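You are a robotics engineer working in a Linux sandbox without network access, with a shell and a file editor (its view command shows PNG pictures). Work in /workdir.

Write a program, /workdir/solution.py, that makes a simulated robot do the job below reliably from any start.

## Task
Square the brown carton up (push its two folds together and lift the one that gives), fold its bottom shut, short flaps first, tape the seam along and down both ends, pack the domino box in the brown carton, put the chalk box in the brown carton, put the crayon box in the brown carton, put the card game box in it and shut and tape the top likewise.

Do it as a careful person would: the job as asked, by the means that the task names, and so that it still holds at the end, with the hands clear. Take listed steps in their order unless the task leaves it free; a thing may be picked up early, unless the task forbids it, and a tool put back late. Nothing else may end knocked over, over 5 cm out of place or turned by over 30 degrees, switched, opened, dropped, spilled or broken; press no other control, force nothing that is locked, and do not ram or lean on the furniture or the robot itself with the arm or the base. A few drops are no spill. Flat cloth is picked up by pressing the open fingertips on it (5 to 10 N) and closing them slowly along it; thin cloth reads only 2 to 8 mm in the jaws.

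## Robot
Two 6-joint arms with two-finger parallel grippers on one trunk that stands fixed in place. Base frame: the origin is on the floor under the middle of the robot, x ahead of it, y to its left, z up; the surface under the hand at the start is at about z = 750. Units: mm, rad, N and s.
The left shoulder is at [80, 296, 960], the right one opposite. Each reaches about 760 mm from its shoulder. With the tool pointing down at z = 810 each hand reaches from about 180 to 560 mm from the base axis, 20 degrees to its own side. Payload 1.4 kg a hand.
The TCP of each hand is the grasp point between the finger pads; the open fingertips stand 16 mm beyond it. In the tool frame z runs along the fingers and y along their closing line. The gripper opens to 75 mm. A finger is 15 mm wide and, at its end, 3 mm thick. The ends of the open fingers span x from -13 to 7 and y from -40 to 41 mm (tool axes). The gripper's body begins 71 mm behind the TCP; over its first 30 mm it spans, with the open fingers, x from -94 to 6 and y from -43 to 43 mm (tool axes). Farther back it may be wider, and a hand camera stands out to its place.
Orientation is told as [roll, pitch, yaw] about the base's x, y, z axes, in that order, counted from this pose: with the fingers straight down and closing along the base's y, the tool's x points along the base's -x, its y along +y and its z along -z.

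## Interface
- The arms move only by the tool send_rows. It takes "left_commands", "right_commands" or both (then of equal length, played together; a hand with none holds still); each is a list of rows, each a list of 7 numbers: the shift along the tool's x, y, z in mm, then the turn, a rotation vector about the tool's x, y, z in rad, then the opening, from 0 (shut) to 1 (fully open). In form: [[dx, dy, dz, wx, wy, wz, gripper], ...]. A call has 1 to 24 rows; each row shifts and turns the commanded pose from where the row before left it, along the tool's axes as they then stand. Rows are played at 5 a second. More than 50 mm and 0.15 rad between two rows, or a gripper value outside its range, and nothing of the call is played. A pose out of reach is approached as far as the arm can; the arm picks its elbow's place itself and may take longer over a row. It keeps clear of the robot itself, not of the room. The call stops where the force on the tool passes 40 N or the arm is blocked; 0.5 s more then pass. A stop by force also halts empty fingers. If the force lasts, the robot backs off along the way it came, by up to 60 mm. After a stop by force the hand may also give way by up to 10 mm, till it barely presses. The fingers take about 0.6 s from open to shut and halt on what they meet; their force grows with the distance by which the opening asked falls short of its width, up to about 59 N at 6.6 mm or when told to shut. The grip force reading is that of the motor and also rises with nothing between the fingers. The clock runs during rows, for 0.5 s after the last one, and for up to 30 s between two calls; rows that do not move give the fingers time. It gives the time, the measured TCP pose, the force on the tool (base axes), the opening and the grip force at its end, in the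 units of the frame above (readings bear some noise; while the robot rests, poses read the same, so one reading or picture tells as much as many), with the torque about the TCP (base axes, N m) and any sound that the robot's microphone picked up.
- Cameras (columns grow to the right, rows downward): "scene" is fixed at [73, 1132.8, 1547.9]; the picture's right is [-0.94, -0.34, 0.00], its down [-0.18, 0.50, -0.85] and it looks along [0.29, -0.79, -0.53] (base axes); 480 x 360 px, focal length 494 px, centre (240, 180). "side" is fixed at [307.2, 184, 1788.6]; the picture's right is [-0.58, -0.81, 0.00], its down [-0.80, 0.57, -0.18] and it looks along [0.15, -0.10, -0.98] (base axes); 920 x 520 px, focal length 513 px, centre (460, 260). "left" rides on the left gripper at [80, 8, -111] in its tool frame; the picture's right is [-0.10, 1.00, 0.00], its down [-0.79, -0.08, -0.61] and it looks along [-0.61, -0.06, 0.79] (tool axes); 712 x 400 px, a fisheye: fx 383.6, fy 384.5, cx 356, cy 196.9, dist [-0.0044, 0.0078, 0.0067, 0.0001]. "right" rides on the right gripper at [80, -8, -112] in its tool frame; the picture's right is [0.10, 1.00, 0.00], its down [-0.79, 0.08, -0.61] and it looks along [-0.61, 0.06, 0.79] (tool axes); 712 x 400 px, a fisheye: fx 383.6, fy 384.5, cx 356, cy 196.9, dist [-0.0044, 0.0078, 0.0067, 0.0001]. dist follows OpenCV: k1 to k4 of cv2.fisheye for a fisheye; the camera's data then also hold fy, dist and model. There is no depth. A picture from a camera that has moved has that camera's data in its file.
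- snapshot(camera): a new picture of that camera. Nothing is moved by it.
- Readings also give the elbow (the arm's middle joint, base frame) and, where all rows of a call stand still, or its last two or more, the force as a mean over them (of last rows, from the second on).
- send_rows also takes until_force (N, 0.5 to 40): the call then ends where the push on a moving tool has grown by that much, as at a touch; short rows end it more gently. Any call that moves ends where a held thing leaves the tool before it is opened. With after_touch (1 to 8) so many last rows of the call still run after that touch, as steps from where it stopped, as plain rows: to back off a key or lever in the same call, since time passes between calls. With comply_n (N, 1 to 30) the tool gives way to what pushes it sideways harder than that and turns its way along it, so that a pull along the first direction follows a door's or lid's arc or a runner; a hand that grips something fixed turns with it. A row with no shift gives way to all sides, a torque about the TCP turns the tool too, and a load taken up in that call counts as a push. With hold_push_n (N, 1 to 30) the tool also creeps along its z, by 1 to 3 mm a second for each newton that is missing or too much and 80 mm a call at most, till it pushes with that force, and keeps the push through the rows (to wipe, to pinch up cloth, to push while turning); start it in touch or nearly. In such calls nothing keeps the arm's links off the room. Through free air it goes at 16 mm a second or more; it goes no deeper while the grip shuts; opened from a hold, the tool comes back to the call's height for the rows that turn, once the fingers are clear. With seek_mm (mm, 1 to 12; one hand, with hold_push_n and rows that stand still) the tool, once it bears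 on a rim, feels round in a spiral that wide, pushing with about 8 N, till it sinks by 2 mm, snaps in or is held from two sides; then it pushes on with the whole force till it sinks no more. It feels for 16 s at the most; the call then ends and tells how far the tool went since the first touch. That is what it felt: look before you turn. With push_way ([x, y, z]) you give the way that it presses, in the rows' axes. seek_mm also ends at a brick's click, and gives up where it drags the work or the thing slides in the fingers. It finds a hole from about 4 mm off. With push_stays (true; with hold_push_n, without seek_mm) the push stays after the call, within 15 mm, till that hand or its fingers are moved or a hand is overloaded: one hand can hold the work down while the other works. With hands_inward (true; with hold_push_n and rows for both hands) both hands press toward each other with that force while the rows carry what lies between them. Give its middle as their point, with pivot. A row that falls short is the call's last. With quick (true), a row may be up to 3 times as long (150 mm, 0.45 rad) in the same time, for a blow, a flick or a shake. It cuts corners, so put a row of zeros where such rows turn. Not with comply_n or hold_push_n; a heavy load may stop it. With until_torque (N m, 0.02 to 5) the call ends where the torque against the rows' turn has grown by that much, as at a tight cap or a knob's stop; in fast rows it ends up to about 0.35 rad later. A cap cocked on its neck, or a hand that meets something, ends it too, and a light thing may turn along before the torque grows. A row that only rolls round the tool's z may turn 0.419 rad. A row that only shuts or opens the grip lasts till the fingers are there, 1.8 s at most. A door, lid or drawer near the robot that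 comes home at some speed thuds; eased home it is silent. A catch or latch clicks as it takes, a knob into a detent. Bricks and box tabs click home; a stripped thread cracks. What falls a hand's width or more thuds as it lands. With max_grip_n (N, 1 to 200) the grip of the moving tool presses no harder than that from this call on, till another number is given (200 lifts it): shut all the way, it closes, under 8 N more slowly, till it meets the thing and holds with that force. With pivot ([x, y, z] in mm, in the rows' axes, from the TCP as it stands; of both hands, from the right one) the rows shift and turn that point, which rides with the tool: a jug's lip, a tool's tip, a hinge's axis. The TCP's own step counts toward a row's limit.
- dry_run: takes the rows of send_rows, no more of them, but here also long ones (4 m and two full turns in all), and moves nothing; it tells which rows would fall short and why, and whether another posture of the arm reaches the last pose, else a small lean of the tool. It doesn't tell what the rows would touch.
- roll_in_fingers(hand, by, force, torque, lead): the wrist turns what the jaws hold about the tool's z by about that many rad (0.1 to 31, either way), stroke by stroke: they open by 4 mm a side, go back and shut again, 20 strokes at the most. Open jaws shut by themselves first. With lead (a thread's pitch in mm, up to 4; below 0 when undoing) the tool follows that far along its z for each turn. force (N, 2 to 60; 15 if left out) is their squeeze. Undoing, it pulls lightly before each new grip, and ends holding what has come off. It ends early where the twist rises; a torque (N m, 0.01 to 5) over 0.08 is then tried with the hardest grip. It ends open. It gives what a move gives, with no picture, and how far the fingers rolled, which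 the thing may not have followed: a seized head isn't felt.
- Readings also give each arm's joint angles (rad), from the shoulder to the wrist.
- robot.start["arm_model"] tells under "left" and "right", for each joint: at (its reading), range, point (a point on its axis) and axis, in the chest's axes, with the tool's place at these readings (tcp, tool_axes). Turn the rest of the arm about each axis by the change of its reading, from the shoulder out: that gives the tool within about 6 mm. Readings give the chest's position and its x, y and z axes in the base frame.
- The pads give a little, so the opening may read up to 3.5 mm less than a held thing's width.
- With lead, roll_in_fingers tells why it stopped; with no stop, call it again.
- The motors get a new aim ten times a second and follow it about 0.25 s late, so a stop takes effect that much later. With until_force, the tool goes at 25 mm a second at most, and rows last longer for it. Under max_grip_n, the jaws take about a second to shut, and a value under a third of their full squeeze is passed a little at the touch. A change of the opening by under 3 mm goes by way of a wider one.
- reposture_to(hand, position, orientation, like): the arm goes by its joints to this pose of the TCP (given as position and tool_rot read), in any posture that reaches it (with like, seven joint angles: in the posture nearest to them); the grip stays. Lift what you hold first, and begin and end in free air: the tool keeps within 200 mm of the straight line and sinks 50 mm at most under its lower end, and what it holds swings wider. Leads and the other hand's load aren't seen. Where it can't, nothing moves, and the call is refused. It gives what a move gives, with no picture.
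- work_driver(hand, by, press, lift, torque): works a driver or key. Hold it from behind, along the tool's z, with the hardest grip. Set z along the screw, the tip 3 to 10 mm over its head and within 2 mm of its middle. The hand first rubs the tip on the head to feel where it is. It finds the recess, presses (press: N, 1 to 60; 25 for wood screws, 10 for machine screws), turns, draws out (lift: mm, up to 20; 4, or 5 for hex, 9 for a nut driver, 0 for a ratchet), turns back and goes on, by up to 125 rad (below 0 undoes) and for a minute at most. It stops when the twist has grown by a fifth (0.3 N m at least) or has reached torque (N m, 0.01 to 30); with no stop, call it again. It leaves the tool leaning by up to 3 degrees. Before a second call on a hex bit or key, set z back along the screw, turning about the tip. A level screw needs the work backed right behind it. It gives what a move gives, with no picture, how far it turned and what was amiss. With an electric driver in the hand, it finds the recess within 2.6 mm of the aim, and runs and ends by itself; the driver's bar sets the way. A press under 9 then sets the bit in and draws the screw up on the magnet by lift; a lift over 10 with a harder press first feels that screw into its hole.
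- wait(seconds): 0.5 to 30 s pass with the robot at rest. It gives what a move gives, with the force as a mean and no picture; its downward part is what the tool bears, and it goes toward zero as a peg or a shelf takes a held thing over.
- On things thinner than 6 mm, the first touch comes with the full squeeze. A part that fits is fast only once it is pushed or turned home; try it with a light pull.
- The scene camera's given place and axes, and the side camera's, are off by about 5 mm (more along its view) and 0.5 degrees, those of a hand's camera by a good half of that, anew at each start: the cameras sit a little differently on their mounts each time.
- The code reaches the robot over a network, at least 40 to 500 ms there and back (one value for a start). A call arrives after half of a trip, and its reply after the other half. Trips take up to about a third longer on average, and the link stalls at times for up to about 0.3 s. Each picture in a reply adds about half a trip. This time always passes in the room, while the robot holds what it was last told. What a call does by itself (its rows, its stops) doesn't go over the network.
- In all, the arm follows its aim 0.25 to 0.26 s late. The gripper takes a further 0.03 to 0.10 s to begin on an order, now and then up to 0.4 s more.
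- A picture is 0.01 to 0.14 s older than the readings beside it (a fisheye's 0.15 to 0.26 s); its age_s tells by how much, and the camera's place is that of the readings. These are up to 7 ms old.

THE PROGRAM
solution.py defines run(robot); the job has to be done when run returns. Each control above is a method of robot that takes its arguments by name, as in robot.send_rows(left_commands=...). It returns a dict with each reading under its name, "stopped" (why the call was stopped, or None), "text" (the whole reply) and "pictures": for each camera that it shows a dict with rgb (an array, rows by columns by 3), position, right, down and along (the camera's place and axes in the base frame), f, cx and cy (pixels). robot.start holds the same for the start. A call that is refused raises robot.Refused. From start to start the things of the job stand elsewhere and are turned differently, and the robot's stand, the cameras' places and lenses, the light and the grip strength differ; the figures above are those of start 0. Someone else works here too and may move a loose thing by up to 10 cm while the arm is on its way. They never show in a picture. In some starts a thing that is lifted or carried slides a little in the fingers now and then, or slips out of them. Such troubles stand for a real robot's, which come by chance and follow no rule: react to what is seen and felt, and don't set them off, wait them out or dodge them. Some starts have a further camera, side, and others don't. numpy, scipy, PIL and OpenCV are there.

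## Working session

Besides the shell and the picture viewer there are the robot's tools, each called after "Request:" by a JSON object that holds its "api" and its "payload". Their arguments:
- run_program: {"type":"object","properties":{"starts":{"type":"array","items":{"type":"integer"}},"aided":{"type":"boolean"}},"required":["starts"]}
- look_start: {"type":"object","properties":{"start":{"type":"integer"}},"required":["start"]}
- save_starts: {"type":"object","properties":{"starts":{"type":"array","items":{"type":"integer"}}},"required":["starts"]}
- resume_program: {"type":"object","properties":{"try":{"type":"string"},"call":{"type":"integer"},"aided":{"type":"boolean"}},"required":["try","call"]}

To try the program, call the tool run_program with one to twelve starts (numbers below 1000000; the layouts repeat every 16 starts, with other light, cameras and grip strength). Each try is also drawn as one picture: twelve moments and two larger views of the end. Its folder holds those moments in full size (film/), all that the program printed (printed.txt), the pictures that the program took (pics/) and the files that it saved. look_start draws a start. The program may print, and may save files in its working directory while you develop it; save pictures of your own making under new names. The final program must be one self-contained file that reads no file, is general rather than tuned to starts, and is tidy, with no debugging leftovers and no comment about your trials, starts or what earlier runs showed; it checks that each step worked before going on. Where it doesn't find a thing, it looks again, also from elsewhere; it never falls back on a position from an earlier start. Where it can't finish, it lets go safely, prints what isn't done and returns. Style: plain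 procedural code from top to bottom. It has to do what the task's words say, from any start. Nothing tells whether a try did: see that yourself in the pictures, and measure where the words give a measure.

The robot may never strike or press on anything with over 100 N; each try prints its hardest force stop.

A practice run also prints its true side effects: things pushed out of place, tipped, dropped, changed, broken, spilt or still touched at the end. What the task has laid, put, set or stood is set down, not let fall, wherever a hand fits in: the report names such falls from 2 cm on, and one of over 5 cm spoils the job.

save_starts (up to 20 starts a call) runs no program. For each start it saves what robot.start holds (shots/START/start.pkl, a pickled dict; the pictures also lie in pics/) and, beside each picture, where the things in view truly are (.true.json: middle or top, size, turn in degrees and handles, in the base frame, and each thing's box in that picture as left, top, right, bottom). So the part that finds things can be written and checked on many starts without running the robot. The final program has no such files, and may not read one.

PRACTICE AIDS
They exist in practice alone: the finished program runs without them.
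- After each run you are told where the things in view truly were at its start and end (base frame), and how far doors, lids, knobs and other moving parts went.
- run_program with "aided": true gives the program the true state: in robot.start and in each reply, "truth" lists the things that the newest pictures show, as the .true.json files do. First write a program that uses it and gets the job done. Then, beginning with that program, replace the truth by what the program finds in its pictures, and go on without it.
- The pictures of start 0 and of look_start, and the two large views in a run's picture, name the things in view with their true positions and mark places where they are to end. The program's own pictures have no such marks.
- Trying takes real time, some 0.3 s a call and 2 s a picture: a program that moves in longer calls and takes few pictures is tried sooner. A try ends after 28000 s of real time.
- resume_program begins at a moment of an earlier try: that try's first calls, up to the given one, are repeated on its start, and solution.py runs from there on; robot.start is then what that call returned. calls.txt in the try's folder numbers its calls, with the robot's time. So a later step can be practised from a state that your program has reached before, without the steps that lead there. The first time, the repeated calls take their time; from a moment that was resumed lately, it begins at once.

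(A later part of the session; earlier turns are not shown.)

View /workdir/v/stops078.png

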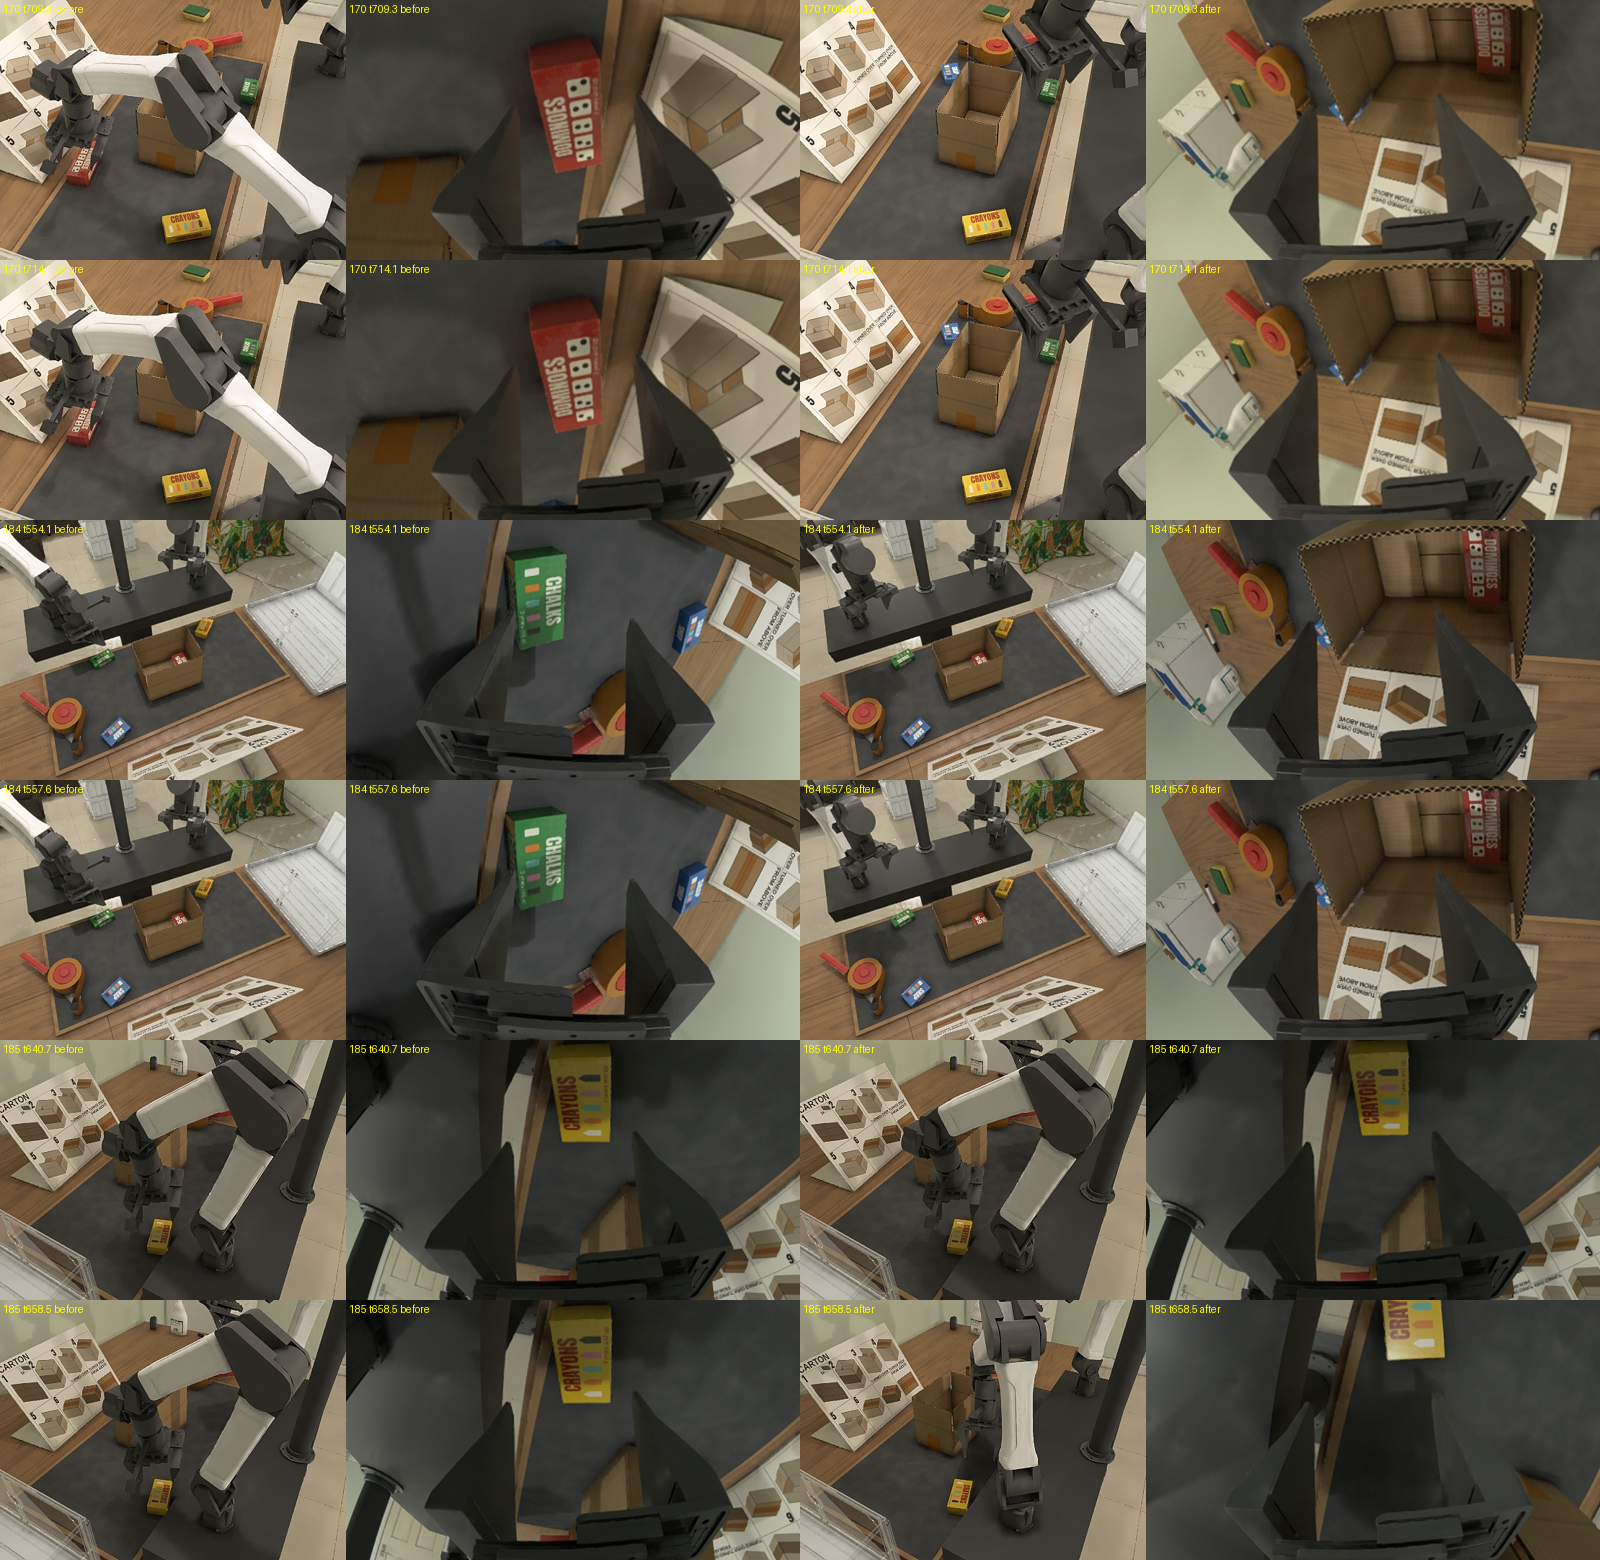

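```bash
cd /workdir && cmp solution.py src_v13/solution.py && echo same && python3 -m py_compile solution.py && wc -l solution.py && grep -nE "open\(|pickle|truth|imwrite|np\.save|np\.load" solution.py | head
```

```text
same
2196 solution.py
```

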